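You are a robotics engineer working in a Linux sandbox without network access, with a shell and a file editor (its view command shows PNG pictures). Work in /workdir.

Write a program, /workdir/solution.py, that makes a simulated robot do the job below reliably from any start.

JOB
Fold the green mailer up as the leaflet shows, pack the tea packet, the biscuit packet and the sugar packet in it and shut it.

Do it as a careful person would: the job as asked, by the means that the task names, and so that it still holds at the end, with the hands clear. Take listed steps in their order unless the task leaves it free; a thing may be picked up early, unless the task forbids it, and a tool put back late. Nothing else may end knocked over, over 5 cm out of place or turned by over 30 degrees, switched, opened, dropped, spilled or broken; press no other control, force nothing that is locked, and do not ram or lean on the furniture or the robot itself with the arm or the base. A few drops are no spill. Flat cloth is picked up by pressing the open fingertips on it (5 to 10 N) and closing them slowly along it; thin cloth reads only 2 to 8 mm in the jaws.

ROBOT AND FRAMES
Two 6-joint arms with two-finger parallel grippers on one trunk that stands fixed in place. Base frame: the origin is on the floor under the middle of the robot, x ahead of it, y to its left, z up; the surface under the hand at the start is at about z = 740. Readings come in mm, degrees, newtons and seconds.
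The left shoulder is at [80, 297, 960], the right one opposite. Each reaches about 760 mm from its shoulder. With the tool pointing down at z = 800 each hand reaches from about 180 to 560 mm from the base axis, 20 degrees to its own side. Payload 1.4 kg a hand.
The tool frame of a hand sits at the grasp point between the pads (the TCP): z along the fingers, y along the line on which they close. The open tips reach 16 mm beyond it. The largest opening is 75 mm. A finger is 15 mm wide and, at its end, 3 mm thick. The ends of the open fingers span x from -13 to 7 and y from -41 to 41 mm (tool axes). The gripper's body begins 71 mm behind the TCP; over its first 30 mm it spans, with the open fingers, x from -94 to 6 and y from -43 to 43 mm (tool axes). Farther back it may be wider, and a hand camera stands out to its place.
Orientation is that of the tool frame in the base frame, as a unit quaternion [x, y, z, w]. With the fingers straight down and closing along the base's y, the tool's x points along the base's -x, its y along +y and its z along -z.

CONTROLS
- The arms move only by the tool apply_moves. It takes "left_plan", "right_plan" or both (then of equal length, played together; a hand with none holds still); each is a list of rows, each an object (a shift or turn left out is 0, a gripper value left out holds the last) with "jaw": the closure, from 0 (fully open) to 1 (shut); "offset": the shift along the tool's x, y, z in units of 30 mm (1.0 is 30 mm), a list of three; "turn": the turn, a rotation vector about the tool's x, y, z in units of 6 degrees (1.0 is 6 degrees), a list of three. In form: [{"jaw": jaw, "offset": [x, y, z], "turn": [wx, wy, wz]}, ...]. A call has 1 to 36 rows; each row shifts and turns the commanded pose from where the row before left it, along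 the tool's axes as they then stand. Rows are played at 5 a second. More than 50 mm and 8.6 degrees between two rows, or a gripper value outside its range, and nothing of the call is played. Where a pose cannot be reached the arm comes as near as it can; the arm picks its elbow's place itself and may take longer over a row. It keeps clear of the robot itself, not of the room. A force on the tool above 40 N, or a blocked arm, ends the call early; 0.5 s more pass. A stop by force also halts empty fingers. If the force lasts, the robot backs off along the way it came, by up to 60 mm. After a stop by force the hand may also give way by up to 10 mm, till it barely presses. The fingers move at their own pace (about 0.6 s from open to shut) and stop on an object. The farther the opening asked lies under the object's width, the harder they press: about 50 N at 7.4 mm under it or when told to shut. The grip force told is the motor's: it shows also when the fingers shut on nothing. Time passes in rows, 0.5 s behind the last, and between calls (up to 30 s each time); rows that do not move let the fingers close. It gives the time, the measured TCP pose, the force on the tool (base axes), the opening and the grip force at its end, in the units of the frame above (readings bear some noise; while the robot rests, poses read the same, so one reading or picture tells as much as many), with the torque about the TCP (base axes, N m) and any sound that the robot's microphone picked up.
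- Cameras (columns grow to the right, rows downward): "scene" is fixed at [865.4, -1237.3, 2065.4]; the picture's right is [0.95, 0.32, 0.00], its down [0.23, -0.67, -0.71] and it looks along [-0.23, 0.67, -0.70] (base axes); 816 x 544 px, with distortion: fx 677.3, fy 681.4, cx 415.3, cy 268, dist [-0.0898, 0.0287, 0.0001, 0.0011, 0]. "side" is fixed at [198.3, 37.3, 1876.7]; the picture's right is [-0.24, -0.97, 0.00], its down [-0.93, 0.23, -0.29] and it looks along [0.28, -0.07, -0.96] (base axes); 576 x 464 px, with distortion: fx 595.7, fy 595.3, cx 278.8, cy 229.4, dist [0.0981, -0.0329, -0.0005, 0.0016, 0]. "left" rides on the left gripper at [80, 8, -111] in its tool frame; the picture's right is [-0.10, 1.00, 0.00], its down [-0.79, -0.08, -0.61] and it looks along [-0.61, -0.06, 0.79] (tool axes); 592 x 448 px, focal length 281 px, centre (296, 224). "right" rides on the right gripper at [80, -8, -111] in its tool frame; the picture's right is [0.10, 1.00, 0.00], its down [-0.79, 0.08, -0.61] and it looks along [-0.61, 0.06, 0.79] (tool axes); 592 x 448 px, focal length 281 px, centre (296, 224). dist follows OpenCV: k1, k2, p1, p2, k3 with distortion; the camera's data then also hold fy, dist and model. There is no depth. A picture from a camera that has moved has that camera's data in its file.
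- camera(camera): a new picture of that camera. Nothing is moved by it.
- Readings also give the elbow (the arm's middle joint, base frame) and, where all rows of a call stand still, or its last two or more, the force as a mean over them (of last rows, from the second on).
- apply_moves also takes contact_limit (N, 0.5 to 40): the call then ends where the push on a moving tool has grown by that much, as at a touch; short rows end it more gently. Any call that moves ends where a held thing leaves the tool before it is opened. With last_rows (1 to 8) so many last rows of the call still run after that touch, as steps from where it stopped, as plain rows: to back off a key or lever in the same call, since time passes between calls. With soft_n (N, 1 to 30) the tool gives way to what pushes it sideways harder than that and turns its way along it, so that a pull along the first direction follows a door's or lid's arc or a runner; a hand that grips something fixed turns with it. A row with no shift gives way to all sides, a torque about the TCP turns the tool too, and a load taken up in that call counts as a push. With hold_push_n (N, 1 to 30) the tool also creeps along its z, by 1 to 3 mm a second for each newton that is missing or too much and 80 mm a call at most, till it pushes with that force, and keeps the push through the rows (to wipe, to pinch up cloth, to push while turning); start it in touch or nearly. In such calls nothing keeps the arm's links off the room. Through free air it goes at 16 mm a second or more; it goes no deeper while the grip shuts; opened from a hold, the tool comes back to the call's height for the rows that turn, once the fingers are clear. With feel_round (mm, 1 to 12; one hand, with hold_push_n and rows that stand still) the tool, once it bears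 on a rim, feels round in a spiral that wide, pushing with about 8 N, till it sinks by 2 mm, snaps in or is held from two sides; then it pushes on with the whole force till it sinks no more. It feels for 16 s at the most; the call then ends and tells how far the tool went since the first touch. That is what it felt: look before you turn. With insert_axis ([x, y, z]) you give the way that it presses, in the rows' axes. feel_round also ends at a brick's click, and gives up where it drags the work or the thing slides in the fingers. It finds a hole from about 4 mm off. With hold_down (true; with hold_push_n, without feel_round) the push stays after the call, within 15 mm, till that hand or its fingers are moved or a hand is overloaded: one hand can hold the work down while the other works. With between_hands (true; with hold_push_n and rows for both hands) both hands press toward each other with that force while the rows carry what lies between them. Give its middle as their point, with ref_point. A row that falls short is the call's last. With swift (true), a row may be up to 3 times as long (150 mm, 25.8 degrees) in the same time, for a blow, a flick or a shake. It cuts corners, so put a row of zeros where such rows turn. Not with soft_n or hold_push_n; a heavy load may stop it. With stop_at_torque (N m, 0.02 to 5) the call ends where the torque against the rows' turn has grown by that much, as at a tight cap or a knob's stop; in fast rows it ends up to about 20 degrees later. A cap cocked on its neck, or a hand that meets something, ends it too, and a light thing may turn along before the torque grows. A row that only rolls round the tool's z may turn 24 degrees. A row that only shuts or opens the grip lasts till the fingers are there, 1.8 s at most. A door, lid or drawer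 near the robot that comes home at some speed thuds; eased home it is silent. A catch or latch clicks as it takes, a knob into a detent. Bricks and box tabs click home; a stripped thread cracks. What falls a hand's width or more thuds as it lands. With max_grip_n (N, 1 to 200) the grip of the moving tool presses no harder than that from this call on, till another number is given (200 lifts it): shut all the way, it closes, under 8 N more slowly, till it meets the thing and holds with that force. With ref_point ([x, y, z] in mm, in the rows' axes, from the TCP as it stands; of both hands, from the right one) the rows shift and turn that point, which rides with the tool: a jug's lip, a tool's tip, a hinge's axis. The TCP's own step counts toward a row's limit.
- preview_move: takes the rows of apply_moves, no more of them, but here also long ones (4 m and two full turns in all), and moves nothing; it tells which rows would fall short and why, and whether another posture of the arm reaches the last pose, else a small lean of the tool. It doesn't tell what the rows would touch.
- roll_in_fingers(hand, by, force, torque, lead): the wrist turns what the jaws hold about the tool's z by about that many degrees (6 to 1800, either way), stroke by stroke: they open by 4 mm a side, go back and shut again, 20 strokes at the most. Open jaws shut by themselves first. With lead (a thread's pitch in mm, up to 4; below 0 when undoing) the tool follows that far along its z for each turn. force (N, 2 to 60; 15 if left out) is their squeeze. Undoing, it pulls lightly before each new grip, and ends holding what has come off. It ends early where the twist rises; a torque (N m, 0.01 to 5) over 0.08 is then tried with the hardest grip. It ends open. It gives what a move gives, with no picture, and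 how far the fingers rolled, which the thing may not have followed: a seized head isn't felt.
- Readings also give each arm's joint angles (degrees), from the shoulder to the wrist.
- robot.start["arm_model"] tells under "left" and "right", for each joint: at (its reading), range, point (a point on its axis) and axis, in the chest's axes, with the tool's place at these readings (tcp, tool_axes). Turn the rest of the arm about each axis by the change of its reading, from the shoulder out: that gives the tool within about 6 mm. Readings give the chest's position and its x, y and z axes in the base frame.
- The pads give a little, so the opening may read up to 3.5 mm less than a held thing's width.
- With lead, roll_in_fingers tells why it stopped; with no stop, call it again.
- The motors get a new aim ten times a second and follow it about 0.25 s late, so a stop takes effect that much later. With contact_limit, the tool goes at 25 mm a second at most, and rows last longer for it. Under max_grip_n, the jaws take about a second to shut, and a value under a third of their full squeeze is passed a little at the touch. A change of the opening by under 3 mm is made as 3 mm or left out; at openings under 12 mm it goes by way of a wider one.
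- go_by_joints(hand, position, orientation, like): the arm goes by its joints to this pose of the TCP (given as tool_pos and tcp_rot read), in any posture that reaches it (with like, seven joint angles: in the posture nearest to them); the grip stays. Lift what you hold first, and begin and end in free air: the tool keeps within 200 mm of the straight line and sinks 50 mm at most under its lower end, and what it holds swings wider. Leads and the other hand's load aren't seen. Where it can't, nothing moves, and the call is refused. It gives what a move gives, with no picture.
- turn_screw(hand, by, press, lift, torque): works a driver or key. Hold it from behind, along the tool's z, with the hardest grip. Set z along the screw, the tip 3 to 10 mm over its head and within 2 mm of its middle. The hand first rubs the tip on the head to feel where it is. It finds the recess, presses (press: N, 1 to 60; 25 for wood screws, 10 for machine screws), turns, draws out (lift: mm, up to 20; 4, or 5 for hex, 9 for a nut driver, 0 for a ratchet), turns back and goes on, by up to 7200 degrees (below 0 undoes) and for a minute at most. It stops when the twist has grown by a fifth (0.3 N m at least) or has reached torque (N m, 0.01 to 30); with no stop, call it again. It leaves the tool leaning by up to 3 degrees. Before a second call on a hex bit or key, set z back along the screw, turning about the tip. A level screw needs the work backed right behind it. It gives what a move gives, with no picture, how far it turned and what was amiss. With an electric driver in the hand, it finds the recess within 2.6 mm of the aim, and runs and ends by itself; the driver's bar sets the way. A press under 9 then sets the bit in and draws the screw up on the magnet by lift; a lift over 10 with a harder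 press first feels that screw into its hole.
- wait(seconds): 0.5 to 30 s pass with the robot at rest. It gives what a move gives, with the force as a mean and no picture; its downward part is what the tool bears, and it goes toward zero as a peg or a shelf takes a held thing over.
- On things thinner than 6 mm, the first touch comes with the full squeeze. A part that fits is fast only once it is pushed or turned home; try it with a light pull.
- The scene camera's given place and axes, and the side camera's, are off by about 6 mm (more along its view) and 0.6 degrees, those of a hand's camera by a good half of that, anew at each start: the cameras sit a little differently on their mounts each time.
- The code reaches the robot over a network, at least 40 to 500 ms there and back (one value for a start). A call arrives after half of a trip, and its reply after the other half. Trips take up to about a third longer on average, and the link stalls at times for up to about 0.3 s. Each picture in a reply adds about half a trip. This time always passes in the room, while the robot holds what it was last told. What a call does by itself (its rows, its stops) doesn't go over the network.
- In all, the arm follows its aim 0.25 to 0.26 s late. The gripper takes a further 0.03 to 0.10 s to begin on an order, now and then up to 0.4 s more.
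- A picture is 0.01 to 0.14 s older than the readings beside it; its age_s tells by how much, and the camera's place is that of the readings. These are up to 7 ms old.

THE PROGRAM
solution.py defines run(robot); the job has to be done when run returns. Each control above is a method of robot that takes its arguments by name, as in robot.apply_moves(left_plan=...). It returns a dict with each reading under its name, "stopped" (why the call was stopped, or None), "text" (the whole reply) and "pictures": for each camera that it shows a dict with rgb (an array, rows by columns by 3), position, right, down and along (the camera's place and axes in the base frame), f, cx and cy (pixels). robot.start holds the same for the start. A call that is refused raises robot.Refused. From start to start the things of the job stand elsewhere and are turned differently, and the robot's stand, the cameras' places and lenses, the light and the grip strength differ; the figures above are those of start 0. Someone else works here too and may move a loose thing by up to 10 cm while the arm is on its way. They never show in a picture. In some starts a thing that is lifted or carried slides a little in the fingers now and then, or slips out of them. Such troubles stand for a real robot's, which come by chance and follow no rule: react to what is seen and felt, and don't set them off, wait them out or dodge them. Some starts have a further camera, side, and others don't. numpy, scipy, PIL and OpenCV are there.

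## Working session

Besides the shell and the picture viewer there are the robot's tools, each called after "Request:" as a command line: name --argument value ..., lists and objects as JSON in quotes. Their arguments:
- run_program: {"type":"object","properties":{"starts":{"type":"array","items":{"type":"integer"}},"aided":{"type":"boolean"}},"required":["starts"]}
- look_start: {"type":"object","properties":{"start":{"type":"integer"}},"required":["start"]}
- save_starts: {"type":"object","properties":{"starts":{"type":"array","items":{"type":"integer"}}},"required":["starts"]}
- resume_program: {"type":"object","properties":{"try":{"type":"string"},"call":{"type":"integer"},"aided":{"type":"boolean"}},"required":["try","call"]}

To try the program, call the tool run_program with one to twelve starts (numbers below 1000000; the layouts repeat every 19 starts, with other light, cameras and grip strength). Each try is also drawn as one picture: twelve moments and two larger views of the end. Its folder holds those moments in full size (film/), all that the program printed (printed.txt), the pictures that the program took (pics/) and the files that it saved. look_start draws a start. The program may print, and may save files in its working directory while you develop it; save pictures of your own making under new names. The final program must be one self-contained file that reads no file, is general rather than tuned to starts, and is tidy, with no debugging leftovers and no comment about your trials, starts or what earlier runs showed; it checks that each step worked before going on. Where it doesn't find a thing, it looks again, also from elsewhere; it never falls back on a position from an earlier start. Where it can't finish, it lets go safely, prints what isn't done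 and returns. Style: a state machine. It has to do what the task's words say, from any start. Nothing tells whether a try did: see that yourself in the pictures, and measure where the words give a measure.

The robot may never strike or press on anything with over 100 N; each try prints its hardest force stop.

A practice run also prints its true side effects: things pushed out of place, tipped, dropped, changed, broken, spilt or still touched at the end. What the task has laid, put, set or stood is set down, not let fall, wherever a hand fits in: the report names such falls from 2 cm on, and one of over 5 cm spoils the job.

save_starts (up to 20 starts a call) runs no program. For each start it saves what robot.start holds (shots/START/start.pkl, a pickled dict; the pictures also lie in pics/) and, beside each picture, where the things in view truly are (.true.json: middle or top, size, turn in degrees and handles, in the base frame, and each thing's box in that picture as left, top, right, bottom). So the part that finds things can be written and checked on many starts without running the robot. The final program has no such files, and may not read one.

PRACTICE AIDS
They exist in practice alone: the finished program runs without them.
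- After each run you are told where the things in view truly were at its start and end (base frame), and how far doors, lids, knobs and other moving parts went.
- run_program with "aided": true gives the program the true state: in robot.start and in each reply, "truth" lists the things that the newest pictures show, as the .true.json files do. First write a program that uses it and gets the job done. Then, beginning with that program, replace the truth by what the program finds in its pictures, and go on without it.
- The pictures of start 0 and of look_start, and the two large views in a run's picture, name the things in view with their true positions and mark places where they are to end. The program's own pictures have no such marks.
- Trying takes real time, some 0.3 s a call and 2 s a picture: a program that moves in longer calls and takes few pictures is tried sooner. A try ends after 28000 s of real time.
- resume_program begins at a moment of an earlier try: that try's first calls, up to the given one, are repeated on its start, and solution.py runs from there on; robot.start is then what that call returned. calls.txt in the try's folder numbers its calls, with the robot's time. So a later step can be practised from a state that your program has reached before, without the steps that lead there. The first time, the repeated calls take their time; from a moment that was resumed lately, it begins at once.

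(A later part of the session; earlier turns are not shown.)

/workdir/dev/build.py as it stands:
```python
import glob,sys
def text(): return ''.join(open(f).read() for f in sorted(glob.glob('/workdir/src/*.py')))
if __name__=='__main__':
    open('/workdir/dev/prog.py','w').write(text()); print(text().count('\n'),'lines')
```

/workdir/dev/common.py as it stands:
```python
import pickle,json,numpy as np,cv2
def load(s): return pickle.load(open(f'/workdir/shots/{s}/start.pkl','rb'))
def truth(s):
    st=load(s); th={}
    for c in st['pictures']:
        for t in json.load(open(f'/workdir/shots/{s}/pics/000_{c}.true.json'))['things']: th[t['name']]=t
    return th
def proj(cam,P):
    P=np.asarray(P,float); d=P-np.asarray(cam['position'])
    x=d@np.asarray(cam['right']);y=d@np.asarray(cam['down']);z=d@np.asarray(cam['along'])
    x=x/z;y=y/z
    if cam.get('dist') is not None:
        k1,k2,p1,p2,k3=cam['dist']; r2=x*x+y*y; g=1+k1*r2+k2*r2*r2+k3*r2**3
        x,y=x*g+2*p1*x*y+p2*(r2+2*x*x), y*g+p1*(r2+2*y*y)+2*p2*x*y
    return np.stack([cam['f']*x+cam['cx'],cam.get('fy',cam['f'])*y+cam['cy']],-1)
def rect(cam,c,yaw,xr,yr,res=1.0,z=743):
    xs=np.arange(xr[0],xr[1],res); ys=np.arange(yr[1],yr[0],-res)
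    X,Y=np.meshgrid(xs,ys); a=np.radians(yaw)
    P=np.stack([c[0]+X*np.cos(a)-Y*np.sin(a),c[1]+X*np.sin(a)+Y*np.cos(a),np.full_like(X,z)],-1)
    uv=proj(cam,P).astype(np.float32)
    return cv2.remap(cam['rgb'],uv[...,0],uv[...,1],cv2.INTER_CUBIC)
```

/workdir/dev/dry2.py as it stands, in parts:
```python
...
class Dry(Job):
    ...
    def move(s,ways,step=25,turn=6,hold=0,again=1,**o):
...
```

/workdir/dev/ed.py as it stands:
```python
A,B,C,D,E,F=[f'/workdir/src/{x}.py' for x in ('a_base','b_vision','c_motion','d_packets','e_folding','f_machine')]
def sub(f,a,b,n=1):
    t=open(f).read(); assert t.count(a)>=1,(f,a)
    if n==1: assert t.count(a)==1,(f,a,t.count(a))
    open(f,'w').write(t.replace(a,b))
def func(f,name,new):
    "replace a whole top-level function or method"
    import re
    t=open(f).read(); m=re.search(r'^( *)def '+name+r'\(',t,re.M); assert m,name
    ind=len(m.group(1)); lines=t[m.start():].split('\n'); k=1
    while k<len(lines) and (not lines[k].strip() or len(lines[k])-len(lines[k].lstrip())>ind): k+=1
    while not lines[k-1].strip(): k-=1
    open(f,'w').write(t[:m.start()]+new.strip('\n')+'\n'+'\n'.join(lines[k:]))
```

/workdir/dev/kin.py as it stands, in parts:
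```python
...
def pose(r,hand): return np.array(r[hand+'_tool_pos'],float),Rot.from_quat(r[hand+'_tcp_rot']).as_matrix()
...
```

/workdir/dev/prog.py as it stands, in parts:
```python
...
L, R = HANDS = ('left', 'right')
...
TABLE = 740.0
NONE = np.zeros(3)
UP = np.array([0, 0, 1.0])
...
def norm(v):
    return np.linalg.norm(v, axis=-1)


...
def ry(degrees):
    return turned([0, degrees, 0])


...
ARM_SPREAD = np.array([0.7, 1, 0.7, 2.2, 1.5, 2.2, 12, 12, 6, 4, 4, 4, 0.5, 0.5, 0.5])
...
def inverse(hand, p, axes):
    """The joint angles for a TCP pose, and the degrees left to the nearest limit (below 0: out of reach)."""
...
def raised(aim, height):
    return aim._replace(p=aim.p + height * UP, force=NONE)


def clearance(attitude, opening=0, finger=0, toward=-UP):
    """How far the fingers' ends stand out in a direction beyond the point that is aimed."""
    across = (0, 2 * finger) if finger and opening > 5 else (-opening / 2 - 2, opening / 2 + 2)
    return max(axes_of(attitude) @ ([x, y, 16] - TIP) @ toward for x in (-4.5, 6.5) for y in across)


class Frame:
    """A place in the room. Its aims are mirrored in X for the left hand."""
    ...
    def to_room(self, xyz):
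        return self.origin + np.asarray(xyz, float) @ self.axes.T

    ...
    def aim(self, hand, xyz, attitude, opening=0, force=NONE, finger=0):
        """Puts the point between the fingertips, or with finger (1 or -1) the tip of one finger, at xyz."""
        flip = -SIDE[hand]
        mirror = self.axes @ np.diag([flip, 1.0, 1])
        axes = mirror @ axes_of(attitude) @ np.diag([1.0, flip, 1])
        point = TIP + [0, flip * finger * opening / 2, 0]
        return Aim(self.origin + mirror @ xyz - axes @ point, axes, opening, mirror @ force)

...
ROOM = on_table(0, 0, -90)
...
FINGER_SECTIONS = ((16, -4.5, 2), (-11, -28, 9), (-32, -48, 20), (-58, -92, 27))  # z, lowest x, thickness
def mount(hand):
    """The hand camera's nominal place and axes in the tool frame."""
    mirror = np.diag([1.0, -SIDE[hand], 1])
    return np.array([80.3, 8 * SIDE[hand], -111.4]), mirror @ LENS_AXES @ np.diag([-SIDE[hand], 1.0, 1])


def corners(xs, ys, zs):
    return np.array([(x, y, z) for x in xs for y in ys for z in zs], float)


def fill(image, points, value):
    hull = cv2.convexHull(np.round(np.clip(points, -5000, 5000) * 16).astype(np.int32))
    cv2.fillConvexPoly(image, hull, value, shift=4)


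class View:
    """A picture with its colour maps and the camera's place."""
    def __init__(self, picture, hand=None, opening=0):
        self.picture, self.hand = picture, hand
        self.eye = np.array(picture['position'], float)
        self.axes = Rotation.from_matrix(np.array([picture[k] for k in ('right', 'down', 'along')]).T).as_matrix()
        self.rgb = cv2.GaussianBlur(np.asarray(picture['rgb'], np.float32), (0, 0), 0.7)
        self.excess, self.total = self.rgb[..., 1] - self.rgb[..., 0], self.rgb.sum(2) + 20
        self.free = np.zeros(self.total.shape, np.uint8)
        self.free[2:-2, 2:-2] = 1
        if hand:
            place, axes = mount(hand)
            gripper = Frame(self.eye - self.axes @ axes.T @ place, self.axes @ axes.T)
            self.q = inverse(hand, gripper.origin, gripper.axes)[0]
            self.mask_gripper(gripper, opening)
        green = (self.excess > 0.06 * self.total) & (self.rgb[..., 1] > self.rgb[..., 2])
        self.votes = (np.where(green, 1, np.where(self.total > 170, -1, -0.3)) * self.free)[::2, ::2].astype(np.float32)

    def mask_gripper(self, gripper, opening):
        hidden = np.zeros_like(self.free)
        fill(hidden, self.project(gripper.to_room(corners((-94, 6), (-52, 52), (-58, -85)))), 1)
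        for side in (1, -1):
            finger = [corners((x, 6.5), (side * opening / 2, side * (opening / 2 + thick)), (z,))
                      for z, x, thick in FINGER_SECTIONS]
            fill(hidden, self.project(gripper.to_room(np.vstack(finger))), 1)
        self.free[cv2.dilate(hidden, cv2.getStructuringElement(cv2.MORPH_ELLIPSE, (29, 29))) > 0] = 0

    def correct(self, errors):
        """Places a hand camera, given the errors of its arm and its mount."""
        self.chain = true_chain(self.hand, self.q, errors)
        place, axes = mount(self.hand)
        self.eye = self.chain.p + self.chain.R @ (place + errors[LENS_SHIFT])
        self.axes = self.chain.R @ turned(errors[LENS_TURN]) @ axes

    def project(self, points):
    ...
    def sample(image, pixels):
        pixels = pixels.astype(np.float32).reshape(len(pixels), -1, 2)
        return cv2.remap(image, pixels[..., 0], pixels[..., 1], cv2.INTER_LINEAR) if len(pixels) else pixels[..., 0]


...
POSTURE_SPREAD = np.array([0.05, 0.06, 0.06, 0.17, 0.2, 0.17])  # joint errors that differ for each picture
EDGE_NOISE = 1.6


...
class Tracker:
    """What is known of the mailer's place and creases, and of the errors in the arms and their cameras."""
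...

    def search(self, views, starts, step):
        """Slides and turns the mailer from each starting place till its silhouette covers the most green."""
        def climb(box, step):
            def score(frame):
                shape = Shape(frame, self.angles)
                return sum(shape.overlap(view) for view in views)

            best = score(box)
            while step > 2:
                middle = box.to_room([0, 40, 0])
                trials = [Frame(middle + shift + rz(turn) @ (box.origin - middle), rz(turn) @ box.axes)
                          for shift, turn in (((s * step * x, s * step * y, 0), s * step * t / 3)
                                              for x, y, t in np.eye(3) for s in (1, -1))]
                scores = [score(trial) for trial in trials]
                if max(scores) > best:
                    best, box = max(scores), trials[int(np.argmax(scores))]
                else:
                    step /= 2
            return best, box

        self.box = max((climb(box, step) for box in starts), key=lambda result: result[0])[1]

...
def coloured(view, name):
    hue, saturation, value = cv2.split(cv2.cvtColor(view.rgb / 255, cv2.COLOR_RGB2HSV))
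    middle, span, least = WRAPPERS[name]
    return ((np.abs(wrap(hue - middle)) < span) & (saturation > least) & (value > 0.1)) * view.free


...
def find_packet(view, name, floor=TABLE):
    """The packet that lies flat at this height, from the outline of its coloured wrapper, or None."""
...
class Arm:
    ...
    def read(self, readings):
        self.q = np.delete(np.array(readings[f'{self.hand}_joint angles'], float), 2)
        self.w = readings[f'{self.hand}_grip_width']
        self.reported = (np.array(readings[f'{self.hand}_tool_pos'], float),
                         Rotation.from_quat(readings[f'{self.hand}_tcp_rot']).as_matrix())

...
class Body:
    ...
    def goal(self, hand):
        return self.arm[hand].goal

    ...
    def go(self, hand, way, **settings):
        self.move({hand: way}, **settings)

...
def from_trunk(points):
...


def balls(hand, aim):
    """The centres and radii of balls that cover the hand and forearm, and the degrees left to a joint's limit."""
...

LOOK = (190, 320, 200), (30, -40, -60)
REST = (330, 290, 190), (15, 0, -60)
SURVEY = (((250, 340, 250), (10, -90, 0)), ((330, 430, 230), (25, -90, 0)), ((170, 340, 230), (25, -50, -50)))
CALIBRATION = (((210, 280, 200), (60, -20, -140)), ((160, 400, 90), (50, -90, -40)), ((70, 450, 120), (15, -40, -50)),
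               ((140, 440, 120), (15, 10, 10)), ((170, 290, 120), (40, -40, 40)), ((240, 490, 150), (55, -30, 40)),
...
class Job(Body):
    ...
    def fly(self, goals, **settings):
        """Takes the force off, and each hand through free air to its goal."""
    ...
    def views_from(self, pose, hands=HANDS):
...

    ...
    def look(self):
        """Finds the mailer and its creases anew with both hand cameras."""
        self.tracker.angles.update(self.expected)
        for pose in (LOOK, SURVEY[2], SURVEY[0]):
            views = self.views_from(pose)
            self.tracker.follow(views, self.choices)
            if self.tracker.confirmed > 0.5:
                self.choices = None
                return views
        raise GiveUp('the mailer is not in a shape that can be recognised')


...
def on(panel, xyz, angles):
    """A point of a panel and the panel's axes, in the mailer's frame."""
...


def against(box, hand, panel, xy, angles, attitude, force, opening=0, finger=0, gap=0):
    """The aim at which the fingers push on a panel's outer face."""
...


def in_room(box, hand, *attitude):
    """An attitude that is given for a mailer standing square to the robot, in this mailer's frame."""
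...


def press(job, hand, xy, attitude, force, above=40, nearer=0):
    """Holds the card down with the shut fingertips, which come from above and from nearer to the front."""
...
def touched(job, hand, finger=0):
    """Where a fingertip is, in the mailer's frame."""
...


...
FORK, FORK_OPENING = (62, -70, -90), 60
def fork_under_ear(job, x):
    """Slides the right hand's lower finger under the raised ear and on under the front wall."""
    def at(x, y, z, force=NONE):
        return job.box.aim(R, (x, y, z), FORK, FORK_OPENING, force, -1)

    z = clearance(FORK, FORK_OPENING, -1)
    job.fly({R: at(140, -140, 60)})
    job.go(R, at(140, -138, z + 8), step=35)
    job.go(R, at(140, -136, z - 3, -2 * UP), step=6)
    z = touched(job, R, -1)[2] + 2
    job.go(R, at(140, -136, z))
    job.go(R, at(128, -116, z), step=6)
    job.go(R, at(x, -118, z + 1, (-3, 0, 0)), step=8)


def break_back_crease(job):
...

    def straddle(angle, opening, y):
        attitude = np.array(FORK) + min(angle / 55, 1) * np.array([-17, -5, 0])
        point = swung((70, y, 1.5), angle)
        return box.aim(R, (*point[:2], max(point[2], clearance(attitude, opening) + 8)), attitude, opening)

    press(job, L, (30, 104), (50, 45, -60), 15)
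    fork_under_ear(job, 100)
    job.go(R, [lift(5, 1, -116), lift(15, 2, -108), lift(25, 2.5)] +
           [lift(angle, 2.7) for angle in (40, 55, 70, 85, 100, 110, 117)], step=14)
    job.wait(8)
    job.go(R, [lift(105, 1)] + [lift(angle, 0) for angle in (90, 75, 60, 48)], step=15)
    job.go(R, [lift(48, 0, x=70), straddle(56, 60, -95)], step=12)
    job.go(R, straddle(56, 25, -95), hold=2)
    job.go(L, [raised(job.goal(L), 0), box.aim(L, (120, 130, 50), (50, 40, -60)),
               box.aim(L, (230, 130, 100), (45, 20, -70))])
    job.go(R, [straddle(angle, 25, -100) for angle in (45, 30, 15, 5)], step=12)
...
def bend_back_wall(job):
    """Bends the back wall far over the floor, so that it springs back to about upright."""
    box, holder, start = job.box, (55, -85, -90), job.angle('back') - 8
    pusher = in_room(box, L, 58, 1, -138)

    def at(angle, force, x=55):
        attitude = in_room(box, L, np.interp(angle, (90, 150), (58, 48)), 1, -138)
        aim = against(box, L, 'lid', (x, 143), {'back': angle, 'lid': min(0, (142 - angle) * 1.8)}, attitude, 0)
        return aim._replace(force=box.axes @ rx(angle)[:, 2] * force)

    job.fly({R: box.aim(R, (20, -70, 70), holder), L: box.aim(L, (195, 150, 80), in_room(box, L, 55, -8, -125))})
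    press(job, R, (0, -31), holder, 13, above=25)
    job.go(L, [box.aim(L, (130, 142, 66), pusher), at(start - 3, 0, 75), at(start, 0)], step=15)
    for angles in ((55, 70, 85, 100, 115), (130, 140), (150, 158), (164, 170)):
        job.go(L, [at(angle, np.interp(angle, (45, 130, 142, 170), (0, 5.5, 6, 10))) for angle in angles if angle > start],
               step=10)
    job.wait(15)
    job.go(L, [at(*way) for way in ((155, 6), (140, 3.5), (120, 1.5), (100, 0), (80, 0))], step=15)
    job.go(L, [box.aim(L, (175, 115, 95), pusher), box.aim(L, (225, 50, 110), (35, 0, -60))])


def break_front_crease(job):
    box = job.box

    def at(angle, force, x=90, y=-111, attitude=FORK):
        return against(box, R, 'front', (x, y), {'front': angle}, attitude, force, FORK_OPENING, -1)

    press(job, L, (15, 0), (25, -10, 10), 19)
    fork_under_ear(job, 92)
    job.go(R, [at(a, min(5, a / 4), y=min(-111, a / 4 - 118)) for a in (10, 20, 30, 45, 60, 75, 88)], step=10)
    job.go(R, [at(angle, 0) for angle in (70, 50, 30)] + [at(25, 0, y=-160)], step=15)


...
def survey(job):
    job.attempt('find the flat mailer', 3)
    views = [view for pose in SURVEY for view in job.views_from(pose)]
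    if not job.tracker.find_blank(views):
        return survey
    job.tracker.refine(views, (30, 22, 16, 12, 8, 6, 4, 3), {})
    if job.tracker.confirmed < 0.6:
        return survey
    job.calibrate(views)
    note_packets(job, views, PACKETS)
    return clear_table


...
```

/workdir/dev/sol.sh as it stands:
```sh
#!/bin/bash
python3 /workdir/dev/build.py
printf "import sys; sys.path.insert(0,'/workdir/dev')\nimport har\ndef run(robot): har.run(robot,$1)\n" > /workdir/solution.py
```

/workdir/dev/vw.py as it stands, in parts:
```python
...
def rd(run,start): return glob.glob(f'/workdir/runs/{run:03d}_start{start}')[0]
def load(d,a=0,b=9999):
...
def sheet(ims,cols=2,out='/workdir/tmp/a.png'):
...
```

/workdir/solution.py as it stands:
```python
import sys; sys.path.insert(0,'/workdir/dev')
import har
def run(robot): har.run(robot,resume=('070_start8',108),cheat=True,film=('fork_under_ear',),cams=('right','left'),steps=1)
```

View /workdir/tmp/a.png

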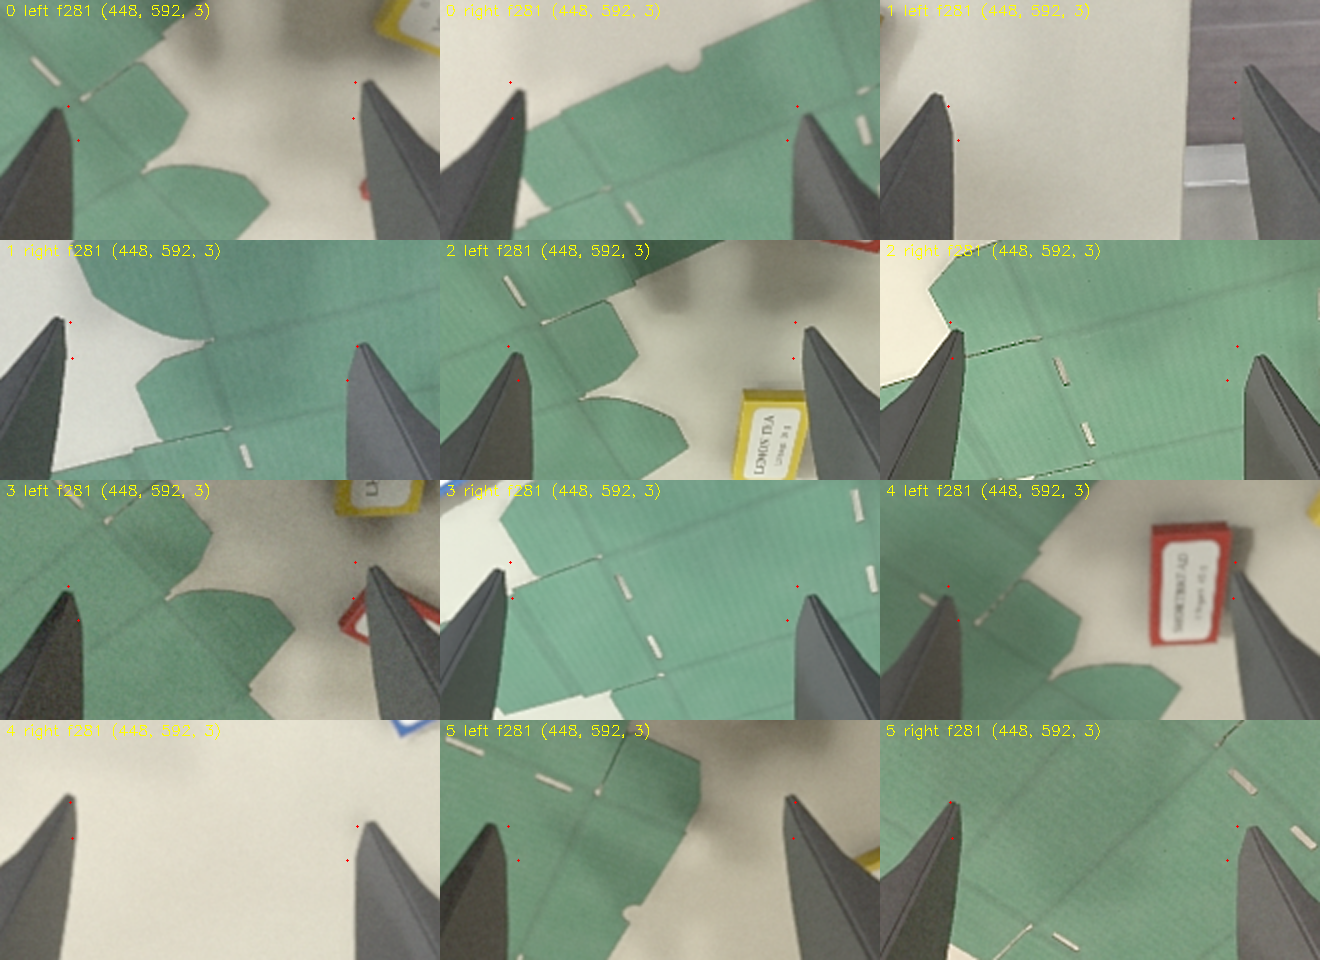

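```bash
cd /workdir/dev; cat > /tmp/e1.py <<'EOF'
from ed import *
sub(B,'''def fill(image, points, value):''','''def finger(side, opening):
    """The corners of a finger in the tool frame, four for each section from its tip on."""
    return np.vstack([corners((x, 6.5), (side * opening / 2, side * (opening / 2 + thick)), (z,))
                      for z, x, thick in FINGER_SECTIONS])


def fill(image, points, value):''')
sub(B,'''        for side in (1, -1):
            finger = [corners((x, 6.5), (side * opening / 2, side * (opening / 2 + thick)), (z,))
                      for z, x, thick in FINGER_SECTIONS]
            fill(hidden, self.project(gripper.to_room(np.vstack(finger))), 1)
''','''        for side in (1, -1):
            fill(hidden, self.project(gripper.to_room(finger(side, opening))), 1)
''')
sub(B,"self.picture, self.hand = picture, hand\n","self.picture, self.hand, self.opening = picture, hand, opening\n")
sub(B,"self.mask_gripper(gripper, opening)","self.mask_gripper(gripper)")
sub(B,"def mask_gripper(self, gripper, opening):","def mask_gripper(self, gripper):")
sub(B,"gripper.to_room(finger(side, opening))","gripper.to_room(finger(side, self.opening))")
sub(B,'''    def search(self, views, starts, step):''','''    def sight_fingertips(self, views):
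        """Learns how a camera sits on its hand from where the dark, open fingertips are in its pictures."""
        view, arm, count = views[0], HANDS.index(views[0].hand), len(ARM_SPREAD)
        light = np.mean([np.log(each.total) for each in views], 0)

        def pixels(side, errors):
            view.correct(errors)
            return view.project(Frame(view.chain.p, view.chain.R).to_room(finger(side, view.opening)[:8]))

        for side in (1, -1):
            outline, shape = pixels(side, self.errors[arm]), np.zeros((4 * 36, 4 * 44), np.float32)
            x, y = np.round(outline[2]).astype(int) - [22, 10]
            fill(shape, 4 * (outline - [x, y]) + 1.5, 1)
            kernel = cv2.GaussianBlur(shape, (0, 0), 9) - cv2.GaussianBlur(shape, (0, 0), 4)
            patch = cv2.resize(light[y - 16:y + 52, x - 16:x + 60], None, fx=4, fy=4)
            offset = np.array(cv2.minMaxLoc(cv2.matchTemplate(patch, kernel, cv2.TM_CCOEFF))[3]) / 4 - 16
            rows = np.zeros((2, 2, count))
            rows[:, arm] = np.array([pixels(side, self.errors[arm] + unit)[2] - outline[2] for unit in np.eye(count)]).T
            rows = rows.reshape(2, -1) / TIP_NOISE
            self.knowledge = self.knowledge + rows.T @ rows
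            self.errors = self.errors + np.linalg.solve(self.knowledge, rows.T @ offset / TIP_NOISE).reshape(2, -1)
            self.dbg = getattr(self, 'dbg', []) + [offset]

    def search(self, views, starts, step):''')
sub(B,"EDGE_NOISE = 1.6\n","EDGE_NOISE, TIP_NOISE = 1.6, 0.5  # pixels\n")
EOF
python3 /tmp/e1.py; cd ..; cat > /tmp/t1.py <<'EOF'
import sys; sys.path.insert(0,'dev')
from vw import *
import common
ims=[]; E={L:[],R:[]}
for n in range(0,19):
  for h in HANDS:
    s=common.load(n); p=s['pictures'][h]; v=View(p,h,s[h+'_grip_width']); t=Tracker(); t.sight_fingertips([v]); e=t.errors[HANDS.index(h)]; v.correct(e); E[h].append(e[9:])
    print(n,h,t.dbg,e[9:]) if n<6 else 0
    g=Frame(v.chain.p,v.chain.R)
    im=(255*(p['rgb'][140:260,190:410]/255.)**.6).astype(np.uint8); im=cv2.resize(im,None,fx=2,fy=2,interpolation=cv2.INTER_CUBIC)
    for sd in (1,-1):
        q=(v.project(g.to_room(finger(sd,75)[:8]))-[190,140]+.5)*2-.5; cv2.polylines(im,[cv2.convexHull(np.round(q).astype(np.int32))],True,(255,0,0),1)
    ims.append(im)
for h in HANDS: print(h,np.mean(E[h],0),np.std(E[h],0),np.abs(E[h]).max(0))
sheet(ims[:9],3)
EOF
python3 /tmp/t1.py
```

```text
Traceback (most recent call last):
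  File "/tmp/e1.py", line 1, in <module>
    from ed import *
ModuleNotFoundError: No module named 'ed'
Traceback (most recent call last):
  File "/tmp/t1.py", line 7, in <module>
    s=common.load(n); p=s['pictures'][h]; v=View(p,h,s[h+'_grip_width']); t=Tracker(); t.sight_fingertips([v]); e=t.errors[HANDS.index(h)]; v.correct(e); E[h].append(e[9:])
                                                                                       ^^^^^^^^^^^^^^^^^^
AttributeError: 'Tracker' object has no attribute 'sight_fingertips'
```

View /workdir/tmp/a.png

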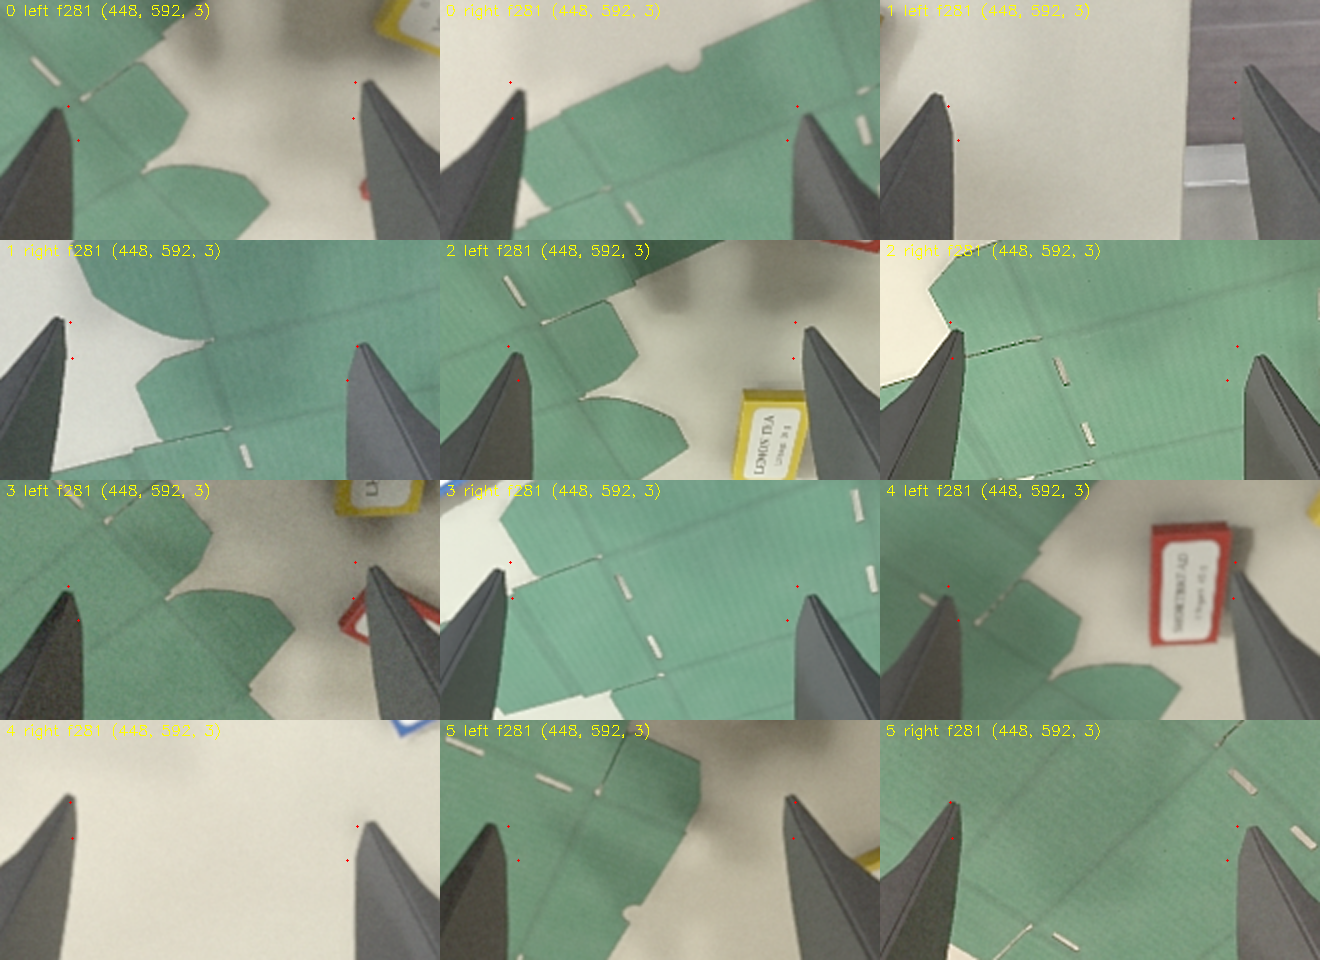

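```bash
cd /workdir; export PYTHONPATH=/workdir/dev; cp dev/ed.py /tmp/ed.py; python3 /tmp/e1.py; python3 /tmp/t1.py
```

```text
Traceback (most recent call last):
  File "/tmp/t1.py", line 2, in <module>
    from vw import *
  File "/workdir/dev/vw.py", line 4, in <module>
    import prog as P
  File "/workdir/dev/prog.py", line 8, in <module>
    import cv2
ModuleNotFoundError: No module named 'cv2'
```

```bash
cd /workdir; python3 /tmp/t1.py
```

```text
0 left [array([3.5, 0.5]), array([-6.8,  0. ])] [-3.4 -0.3  6.4  0.1  0.  -0.2]
0 right [array([3.2, 4. ]), array([3.8, 2.8])] [ 3.8 -2.8 -1.6 -0.3  0.1  0.7]
1 left [array([ 5.2, -7.5]), array([-7.8,  0.8])] [-7.  -1.   5.8 -0.1 -0.1  0.1]
1 right [array([ 1., -2.]), array([-4.2,  0.8])] [-2.7  0.9  3.2 -0.2 -0.   0.3]
2 left [array([4.5, 3.5]), array([2.5, 0.2])] [ 2.7 -2.3 -0.9  0.   0.1  0.2]
2 right [array([9.2, 3.8]), array([-2. ,  1.2])] [-0.1 -3.6  3.7 -0.1  0.1  0.4]
3 left [array([7., 2.]), array([-4.5,  0.8])] [-1.7 -2.1  5.3  0.   0.1  0.1]
3 right [array([5., 4.]), array([-7.8,  0.2])] [-2.6 -0.1  8.2 -0.1  0.1  0.2]
4 left [array([-9. , -1.8]), array([9.2, 7.2])] [ 4.8  2.5 -7.6 -1.2  0.   2. ]
4 right [array([ 4.8, -2.2]), array([-2.2,  0.8])] [-2.2 -1.3  1.9 -0.1 -0.   0.3]
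5 left [array([-5. , -2.2]), array([-2. ,  1.2])] [-1.7  2.5  0.9 -0.3 -0.   0.2]
5 right [array([ 5.8, -0.5]), array([-0.5,  2. ])] [-0.5 -2.4  1.1 -0.2 -0.   0.6]
left [-0.1  0.2  1.3 -0.   0.   0.1] [3.  1.5 3.6 0.3 0.1 0.5] [7.  2.9 7.6 1.2 0.2 2. ]
right [ 0.4 -0.7  2.2 -0.2  0.1  0.3] [3.3 1.4 3.  0.1 0.1 0.2] [8.2 3.6 8.2 0.4 0.3 0.7]
```

View /workdir/tmp/a.png

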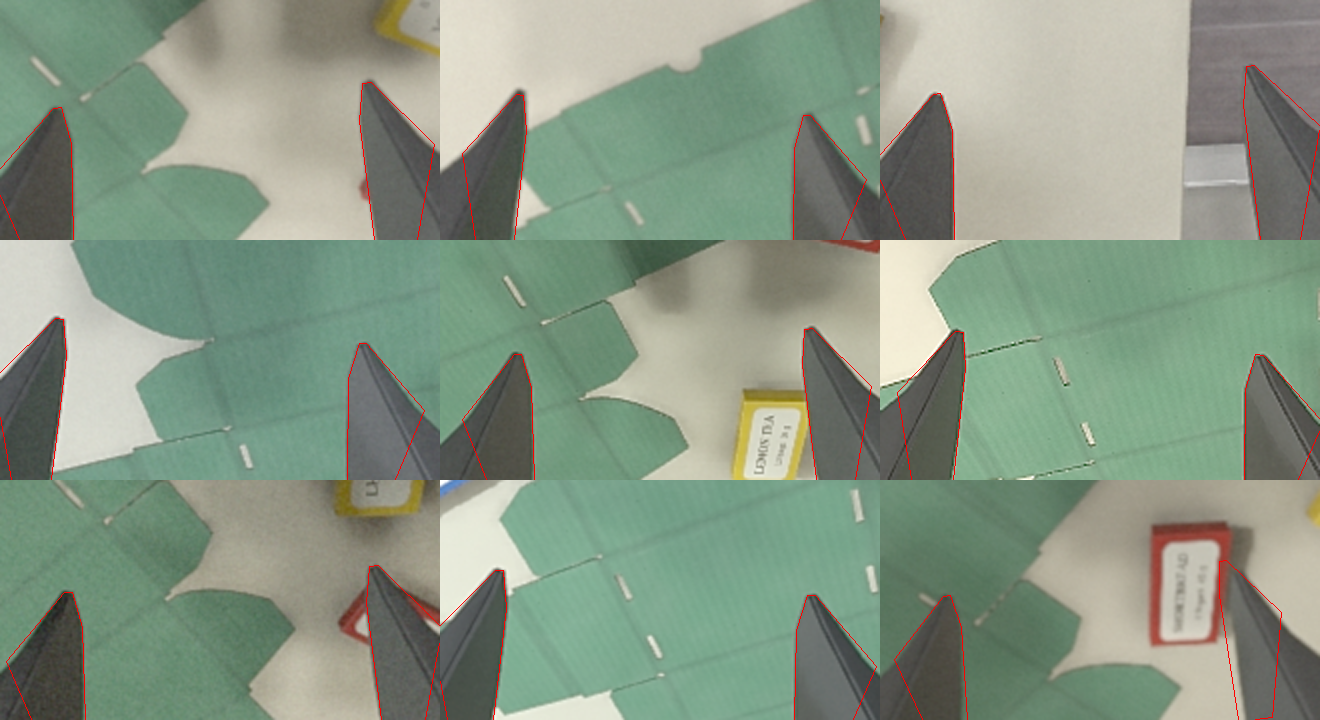

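```bash
cd /workdir; cat > /tmp/e1.py <<'EOF'
from ed import *
sub(B,"light = np.mean([np.log(each.total) for each in views], 0)","light = np.log(np.max([each.total for each in views], 0))")
sub(B,"to_room(finger(side, view.opening)[:8]))","to_room(finger(side, view.opening + 1)[:8]))")
sub(B,"            self.dbg = getattr(self, 'dbg', []) + [offset]\n","")
EOF
python3 /tmp/e1.py; python3 - <<'EOF'
import sys; sys.path.insert(0,'dev')
from vw import *
vs=load(rd(70,12),0,9); ims=[]
for v in vs:
    v.correct(v.meta['errors'][HANDS.index(v.hand)])
    if v.hand==L:
        im=np.ascontiguousarray(v.picture['rgb']); m=coloured(v,'tea'); im2=im.copy(); im2[m>0]=(255,0,255); im2[v.free==0]//=2; ims+=[im2]
        print(v.n,find_packet(v,'tea'),v.meta['pk'])
sheet(ims,2)
EOF
```

```text
2 None {'tea': (303.0, 476.0, 748.0, 45.0, 0), 'biscuit': (433.0, 354.0, 748.0, -27.0, 0), 'sugar': (297.0, -202.0, 748.0, -116.0, 0)}
5 None {'tea': (303.0, 476.0, 748.0, 45.0, 0), 'biscuit': (433.0, 354.0, 748.0, -27.0, 0), 'sugar': (297.0, -202.0, 748.0, -116.0, 0)}
8 None {'tea': (303.0, 476.0, 748.0, 45.0, 0), 'biscuit': (433.0, 354.0, 748.0, -27.0, 0), 'sugar': (297.0, -202.0, 748.0, -116.0, 0)}
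```

View /workdir/tmp/a.png

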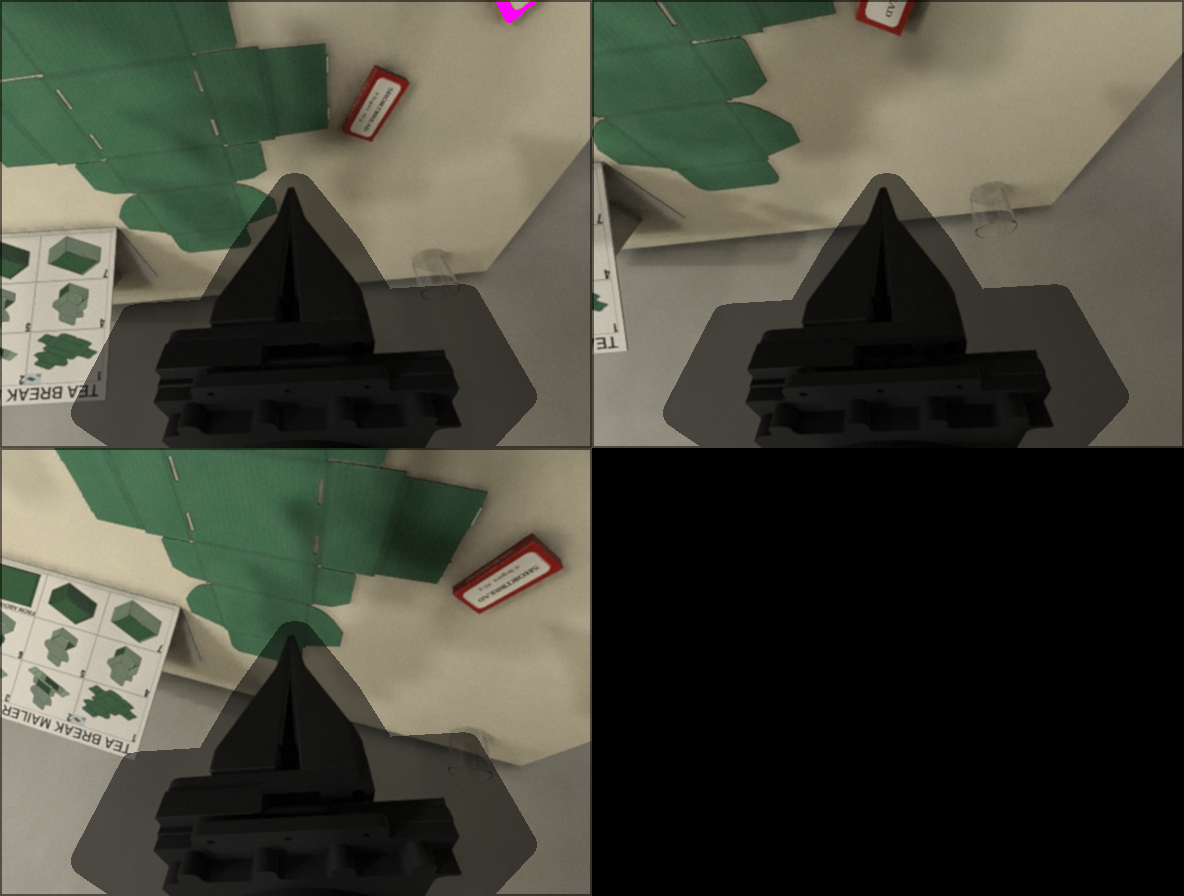

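```bash
cd /workdir; python3 - <<'EOF'
import sys; sys.path.insert(0,'dev')
from vw import *
import itertools
h=L; G=corners(range(200,721,20),range(-40,581,20),(TABLE+8,)); G=G[(G[:,0]<560)|(G[:,1]<420)]
pl,ax=mount(h)
def cover(pose):
    a=ROOM.aim(h,*pose); q,m=inverse(h,a.p,a.R)
    if m<10: return None
    c,r,_=balls(h,a)
    if (from_trunk(c)-r).min()<30 or (c[:,1]-r).min()<40: return None
    A=a.R@ax; pic=dict(position=a.p+a.R@pl,right=A[:,0],down=A[:,1],along=A[:,2],f=281,cx=296,cy=224,rgb=np.zeros((448,592,3),np.uint8))
    v=View(pic,h,pose[2]); ok=np.ones(len(G),bool)
    for d in corners((-45,45),(-45,45),(0,)): ok&=v.sample(v.free,v.project(G+d))[:,0]>0
    return ok*np.clip(450/norm(G-v.eye),0,1)**2
C={}
for x,y,t,az,ro in itertools.product((150,250,350,420),(250,330,420),(-15,0,15,30),(-90,-45,-135),(-50,0,50)):
    if t==0 and az!=-90: continue
    p=((x,y,240),(t,az,ro),75); c=cover(p)
    if c is not None: C[p]=c
print(len(C))
for p in SURVEY: print(p,(cover((*p,75))>0).mean())
S=[]
for k in range(4):
    for rep in range(3):
        for i in range(len(S)+ (rep==0)):
            rest=S[:i]+S[i+1:]; base=np.sum([C[p] for p in rest],0) if rest else 0
            b=max(C,key=lambda p:np.sqrt(np.minimum(base+C[p],1.5)).mean()); S=rest[:i]+[b]+rest[i:]
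    print(S,(np.sum([C[p] for p in S],0)>0).mean())
print((np.sum([C[p]>0 for p in S],0)==0).sum(), G[np.sum([C[p]>0 for p in S],0)==0][:,:2].tolist())
EOF
```

```text
178
((250, 340, 250), (10, -90, 0)) 0.367816091954023
((330, 430, 230), (25, -90, 0)) 0.3103448275862069
((170, 340, 230), (25, -50, -50)) 0.2796934865900383
[((350, 250, 240), (30, -90, 0), 75)] 0.5466155810983397
[((350, 250, 240), (30, -90, 0), 75), ((420, 330, 240), (30, -45, 0), 75)] 0.7777777777777778
[((420, 250, 240), (15, -45, -50), 75), ((350, 330, 240), (30, -45, 0), 75), ((250, 250, 240), (30, -135, 0), 75)] 0.8991060025542784
[((350, 250, 240), (15, -45, -50), 75), ((420, 330, 240), (30, -45, 0), 75), ((250, 250, 240), (30, -135, 0), 75), ((150, 250, 240), (15, -90, -50), 75)] 0.9808429118773946
15 [[200.0, 200.0], [200.0, 220.0], [240.0, 380.0], [240.0, 400.0], [240.0, 420.0], [440.0, 560.0], [460.0, 540.0], [460.0, 560.0], [460.0, 580.0], [480.0, 540.0], [480.0, 560.0], [480.0, 580.0], [500.0, 560.0], [500.0, 580.0], [520.0, 580.0]]
```

```bash
cd /workdir; cat > /tmp/cov.py <<'EOF'
import sys; sys.path.insert(0,'dev')
from vw import *
import itertools
h=L; G=corners(range(200,721,20),range(-40,581,20),(TABLE+8,)); G=G[(G[:,0]<600)|(G[:,1]<420)]
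pl,ax=mount(h)
def cover(pose):
    a=ROOM.aim(h,*pose); q,m=inverse(h,a.p,a.R)
    if m<8: return None
    c,r,_=balls(h,a)
    if (from_trunk(c)-r).min()<30 or (c[:,1]-r).min()<40: return None
    A=a.R@ax; pic=dict(position=a.p+a.R@pl,right=A[:,0],down=A[:,1],along=A[:,2],f=281,cx=296,cy=224,rgb=np.zeros((448,592,3),np.uint8))
    v=View(pic,h,pose[2]); ok=np.ones(len(G),bool)
    for d in corners((-35,35),(-35,35),(0,)): ok&=v.sample(v.free,v.project(G+d))[:,0]>0
    return ok*np.clip(450/norm(G-v.eye),0,1)**2
C={}
for x,y,z,t,az,ro in itertools.product((150,250,350,420),(200,260,330,420),(240,300),(0,15,30,45),(-90,-45,-135),(-50,0,50)):
    if t==0 and az!=-90: continue
    p=((x,y,z),(t,az,ro),75); c=cover(p)
    if c is not None: C[p]=c
print(len(C))
S=[]
for k in range(4):
    for rep in range(4):
        for i in range(len(S)+ (rep==0)):
            rest=S[:i]+S[i+1:]; base=np.sum([C[p] for p in rest],0) if rest else 0
            b=max(C,key=lambda p:np.sqrt(np.minimum(base+C[p],1.5)).mean()); S=rest[:i]+[b]+rest[i:]
    print(S,(np.sum([C[p] for p in S],0)>0).mean(),[round((C[p]>0).mean(),2) for p in S])
print((np.sum([C[p]>0 for p in S],0)==0).sum(), G[np.sum([C[p]>0 for p in S],0)==0][:,:2].tolist())
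EOF
python3 /tmp/cov.py
```

```text
572
[((350, 200, 300), (30, -90, 0), 75)] 0.6853932584269663 [np.float64(0.69)]
[((350, 200, 240), (45, -90, 0), 75), ((350, 200, 240), (15, -45, -50), 75)] 0.9637952559300874 [np.float64(0.66), np.float64(0.52)]
[((250, 200, 240), (45, -90, 0), 75), ((350, 200, 240), (15, -45, -50), 75), ((350, 200, 300), (30, -90, 0), 75)] 0.9850187265917603 [np.float64(0.66), np.float64(0.52), np.float64(0.69)]
[((250, 200, 240), (45, -90, 0), 75), ((350, 200, 240), (15, -45, -50), 75), ((420, 200, 240), (45, -90, 0), 75), ((150, 260, 300), (30, -90, -50), 75)] 0.9875156054931336 [np.float64(0.66), np.float64(0.52), np.float64(0.64), np.float64(0.58)]
10 [[200.0, -40.0], [200.0, -20.0], [200.0, 540.0], [200.0, 560.0], [200.0, 580.0], [220.0, -40.0], [220.0, 560.0], [220.0, 580.0], [240.0, 560.0], [240.0, 580.0]]
```

```bash
cd /workdir; cat > /tmp/e1.py <<'EOF'
from ed import *
sub(C,'''LOOK = (190, 320, 200), (30, -40, -60)
''','''LOOKS = (((190, 320, 200), (30, -40, -60)), ((170, 340, 230), (25, -50, -50)), ((250, 340, 250), (10, -90, 0)))
''')
sub(C,'''SURVEY = (((250, 340, 250), (10, -90, 0)), ((330, 430, 230), (25, -90, 0)), ((170, 340, 230), (25, -50, -50)))
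''','''SURVEY = (((350, 230, 280), (25, -90, 0), 75), ((350, 210, 240), (15, -45, -50), 75), ((150, 260, 290), (30, -90, -50), 75),
          ((330, 430, 230), (25, -90, 0), 75))
''')
sub(C,"for pose in (LOOK, SURVEY[2], SURVEY[0]):","for pose in LOOKS:")
sub(F,'''    views = [view for pose in SURVEY for view in job.views_from(pose)]
''','''    views = [view for pose in SURVEY for view in job.views_from(pose)]
    for hand in HANDS:
        job.tracker.sight_fingertips([view for view in views if view.hand == hand])
''')
func(E,'pry_ear','''
def pry_ear(job, radius=54, push=12):
    """Lifts the right front ear by pushing on its cut edge, so that a finger can get under the blank."""
    box, attitude, opening, y = job.box, (10, 0, -90), 40, -92
    holder, z = in_room(box, L, 20, -20, -20), clearance(attitude, opening, -1)

    def at(x, z, force=NONE):
        return box.aim(R, (x, y, z), attitude, opening, force, -1)

    job.fly({L: box.aim(L, (55, y, 60), holder), R: at(156, 60)})
    press(job, L, (55, y), holder, 22)
    job.go(R, [at(156, 30), at(156, z + 6), at(156, z - 3)], step=12)
    job.go(R, at(156, z, -3 * UP))
    z, hold = touched(job, R, -1)[2], job.goal(L)
    job.go(R, at(144, z, (-2, 0, -3)), step=5)
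    job.move({R: at(144, z, (-push, 0, -3)), L: hold._replace(force=hold.force + box.axes @ [0.4 * push, 0, 0])})
    crease, angle, lift = touched(job, R, -1)[0] - radius, 0, 1.0
    for _ in range(10):
        turn = ry(-angle - 12)
        job.go(R, at(crease + radius * turn[0, 0], z + radius * turn[2, 0], turn @ [-push, 0, lift]), step=5)
        tip = touched(job, R, -1)
        reached = np.degrees(np.arctan2(tip[2] - z, tip[0] - crease))
        angle, lift = max(angle, reached), lift + 0.8 * (reached < angle + 6)
        if angle > 55:
            break
    job.move({R: [raised(job.goal(R), 0), at(crease + radius + 5, radius + 20)], L: hold})
''')
sub(E,'''    job.fly({R: at(140, -140, 60)})
    job.go(R, at(140, -138, z + 8), step=35)
    job.go(R, at(140, -136, z - 3, -2 * UP), step=6)
    z = touched(job, R, -1)[2] + 2
    job.go(R, at(140, -136, z))
    job.go(R, at(128, -116, z), step=6)
    job.go(R, at(x, -118, z + 1, (-3, 0, 0)), step=8)
''','''    job.fly({R: at(140, -142, 60)})
    job.go(R, at(140, -140, z + 8), step=35)
    job.go(R, at(140, -138, z - 3, -2 * UP), step=6)
    z = touched(job, R, -1)[2] + 2
    job.go(R, at(140, -138, z))
    job.go(R, at(132, -106, z), step=6)
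    job.go(R, at(x, -108, z + 1, (-3, 0, 0)), step=8)
''')
sub(E,"[lift(5, 1, -116), lift(15, 2, -108), lift(25, 2.5)]","[lift(5, 1, -107), lift(15, 2, -103), lift(25, 2.5)]")
sub(E,"def at(angle, force, x=90, y=-111, attitude=FORK):\n        return against(box, R, 'front', (x, y), {'front': angle}, attitude, force, FORK_OPENING, -1)",
      "def at(angle, force, y=-108):\n        return against(box, R, 'front', (90, y), {'front': angle}, FORK, force, FORK_OPENING, -1)")
sub(E,"[at(a, min(5, a / 4), y=min(-111, a / 4 - 118)) for a in (10, 20, 30, 45, 60, 75, 88)]","[at(angle, min(5, angle / 4)) for angle in (10, 20, 30, 45, 60, 75, 88)]")
sub(E,"[at(25, 0, y=-160)]","[at(25, 0, -160)]")
sub(E,"box, holder, start = job.box, (55, -85, -90), job.angle('back') - 8","box, holder, start = job.box, (51, -87, -90), job.angle('back') - 8")
EOF
python3 /tmp/e1.py; dev/sol.sh "cheat=True,film=('bend_back_wall',),cams=('scene',)"; timeout 500 python3 dev/dry2.py 12 square_up 2>&1 | tail -20
```

```text
1886 lines
clear_table [408.  50.] -90
clear_table [408.  50.] -90
clear_table [408.  50.] -90
Traceback (most recent call last):
  File "/workdir/dev/dry2.py", line 107, in <module>
    if __name__=='__main__': run(int(sys.argv[1]),last=(sys.argv[2:] or [None])[0])
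                             ~~~^^^^^^^^^^^^^^^^^^^^^^^^^^^^^^^^^^^^^^^^^^^^^^^^^^^
  File "/workdir/dev/dry2.py", line 102, in run
    if j.choices is not None: j.look()
                              ~~~~~~^^
  File "/workdir/dev/dry2.py", line 86, in look
    s.tracker.angles.update(s.expected); s.before=dict(s.tracker.angles); s.boxbefore=s.box; s.views_from(LOOK); s.choices=None; s.before=dict(s.tracker.angles); s.boxbefore=s.box
                                                                                                          ^^^^
NameError: name 'LOOK' is not defined. Did you mean: 'LOOKS'?
```

```bash
cd /workdir; sed -i 's/views_from(LOOK)/views_from(LOOKS[0])/' dev/dry2.py; timeout 500 python3 dev/dry2.py 12 square_up 2>&1 | tail -12 | cut -c1-200
```

```text
   bend_back_wall:1341 < back_wall:1722 | table left=2(1/2 body) 
   fly:991 < views_from:1002 |  | r:floor=0,f-0,2/13
back_wall [415.  50.] -47
front_wall [415.  50.] -47
   fly:991 < views_from:1002 |  | l:floor=0,f-0,3/16
front_wall [415.  50.] -47
   sweep:872 < bend_front_wall:1372 < front_wall:1738 | hands=31(3/4 body body) 
   sweep:872 < bend_front_wall:1372 < front_wall:1738 | hands=28(0/1 body body) 
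   sweep:872 < bend_front_wall:1375 < front_wall:1738 | hands=35(0/8 body body) 
   fly:991 < views_from:1002 |  | l:floor=0,f-0,2/14 l:back=2,body,2/14 l:lid=-1,body,2/14 l:left wing=7,body,2/14
front_wall [415.  50.] -47
layout 12 rows 840 calls 108 pics 40 wait 52.0 tries {'put the biscuit packet aside': 1, 'put the sugar packet aside': 1, 'move the blank into place': 1, 'lift a corner of the blank': 1, 'break the ba
```

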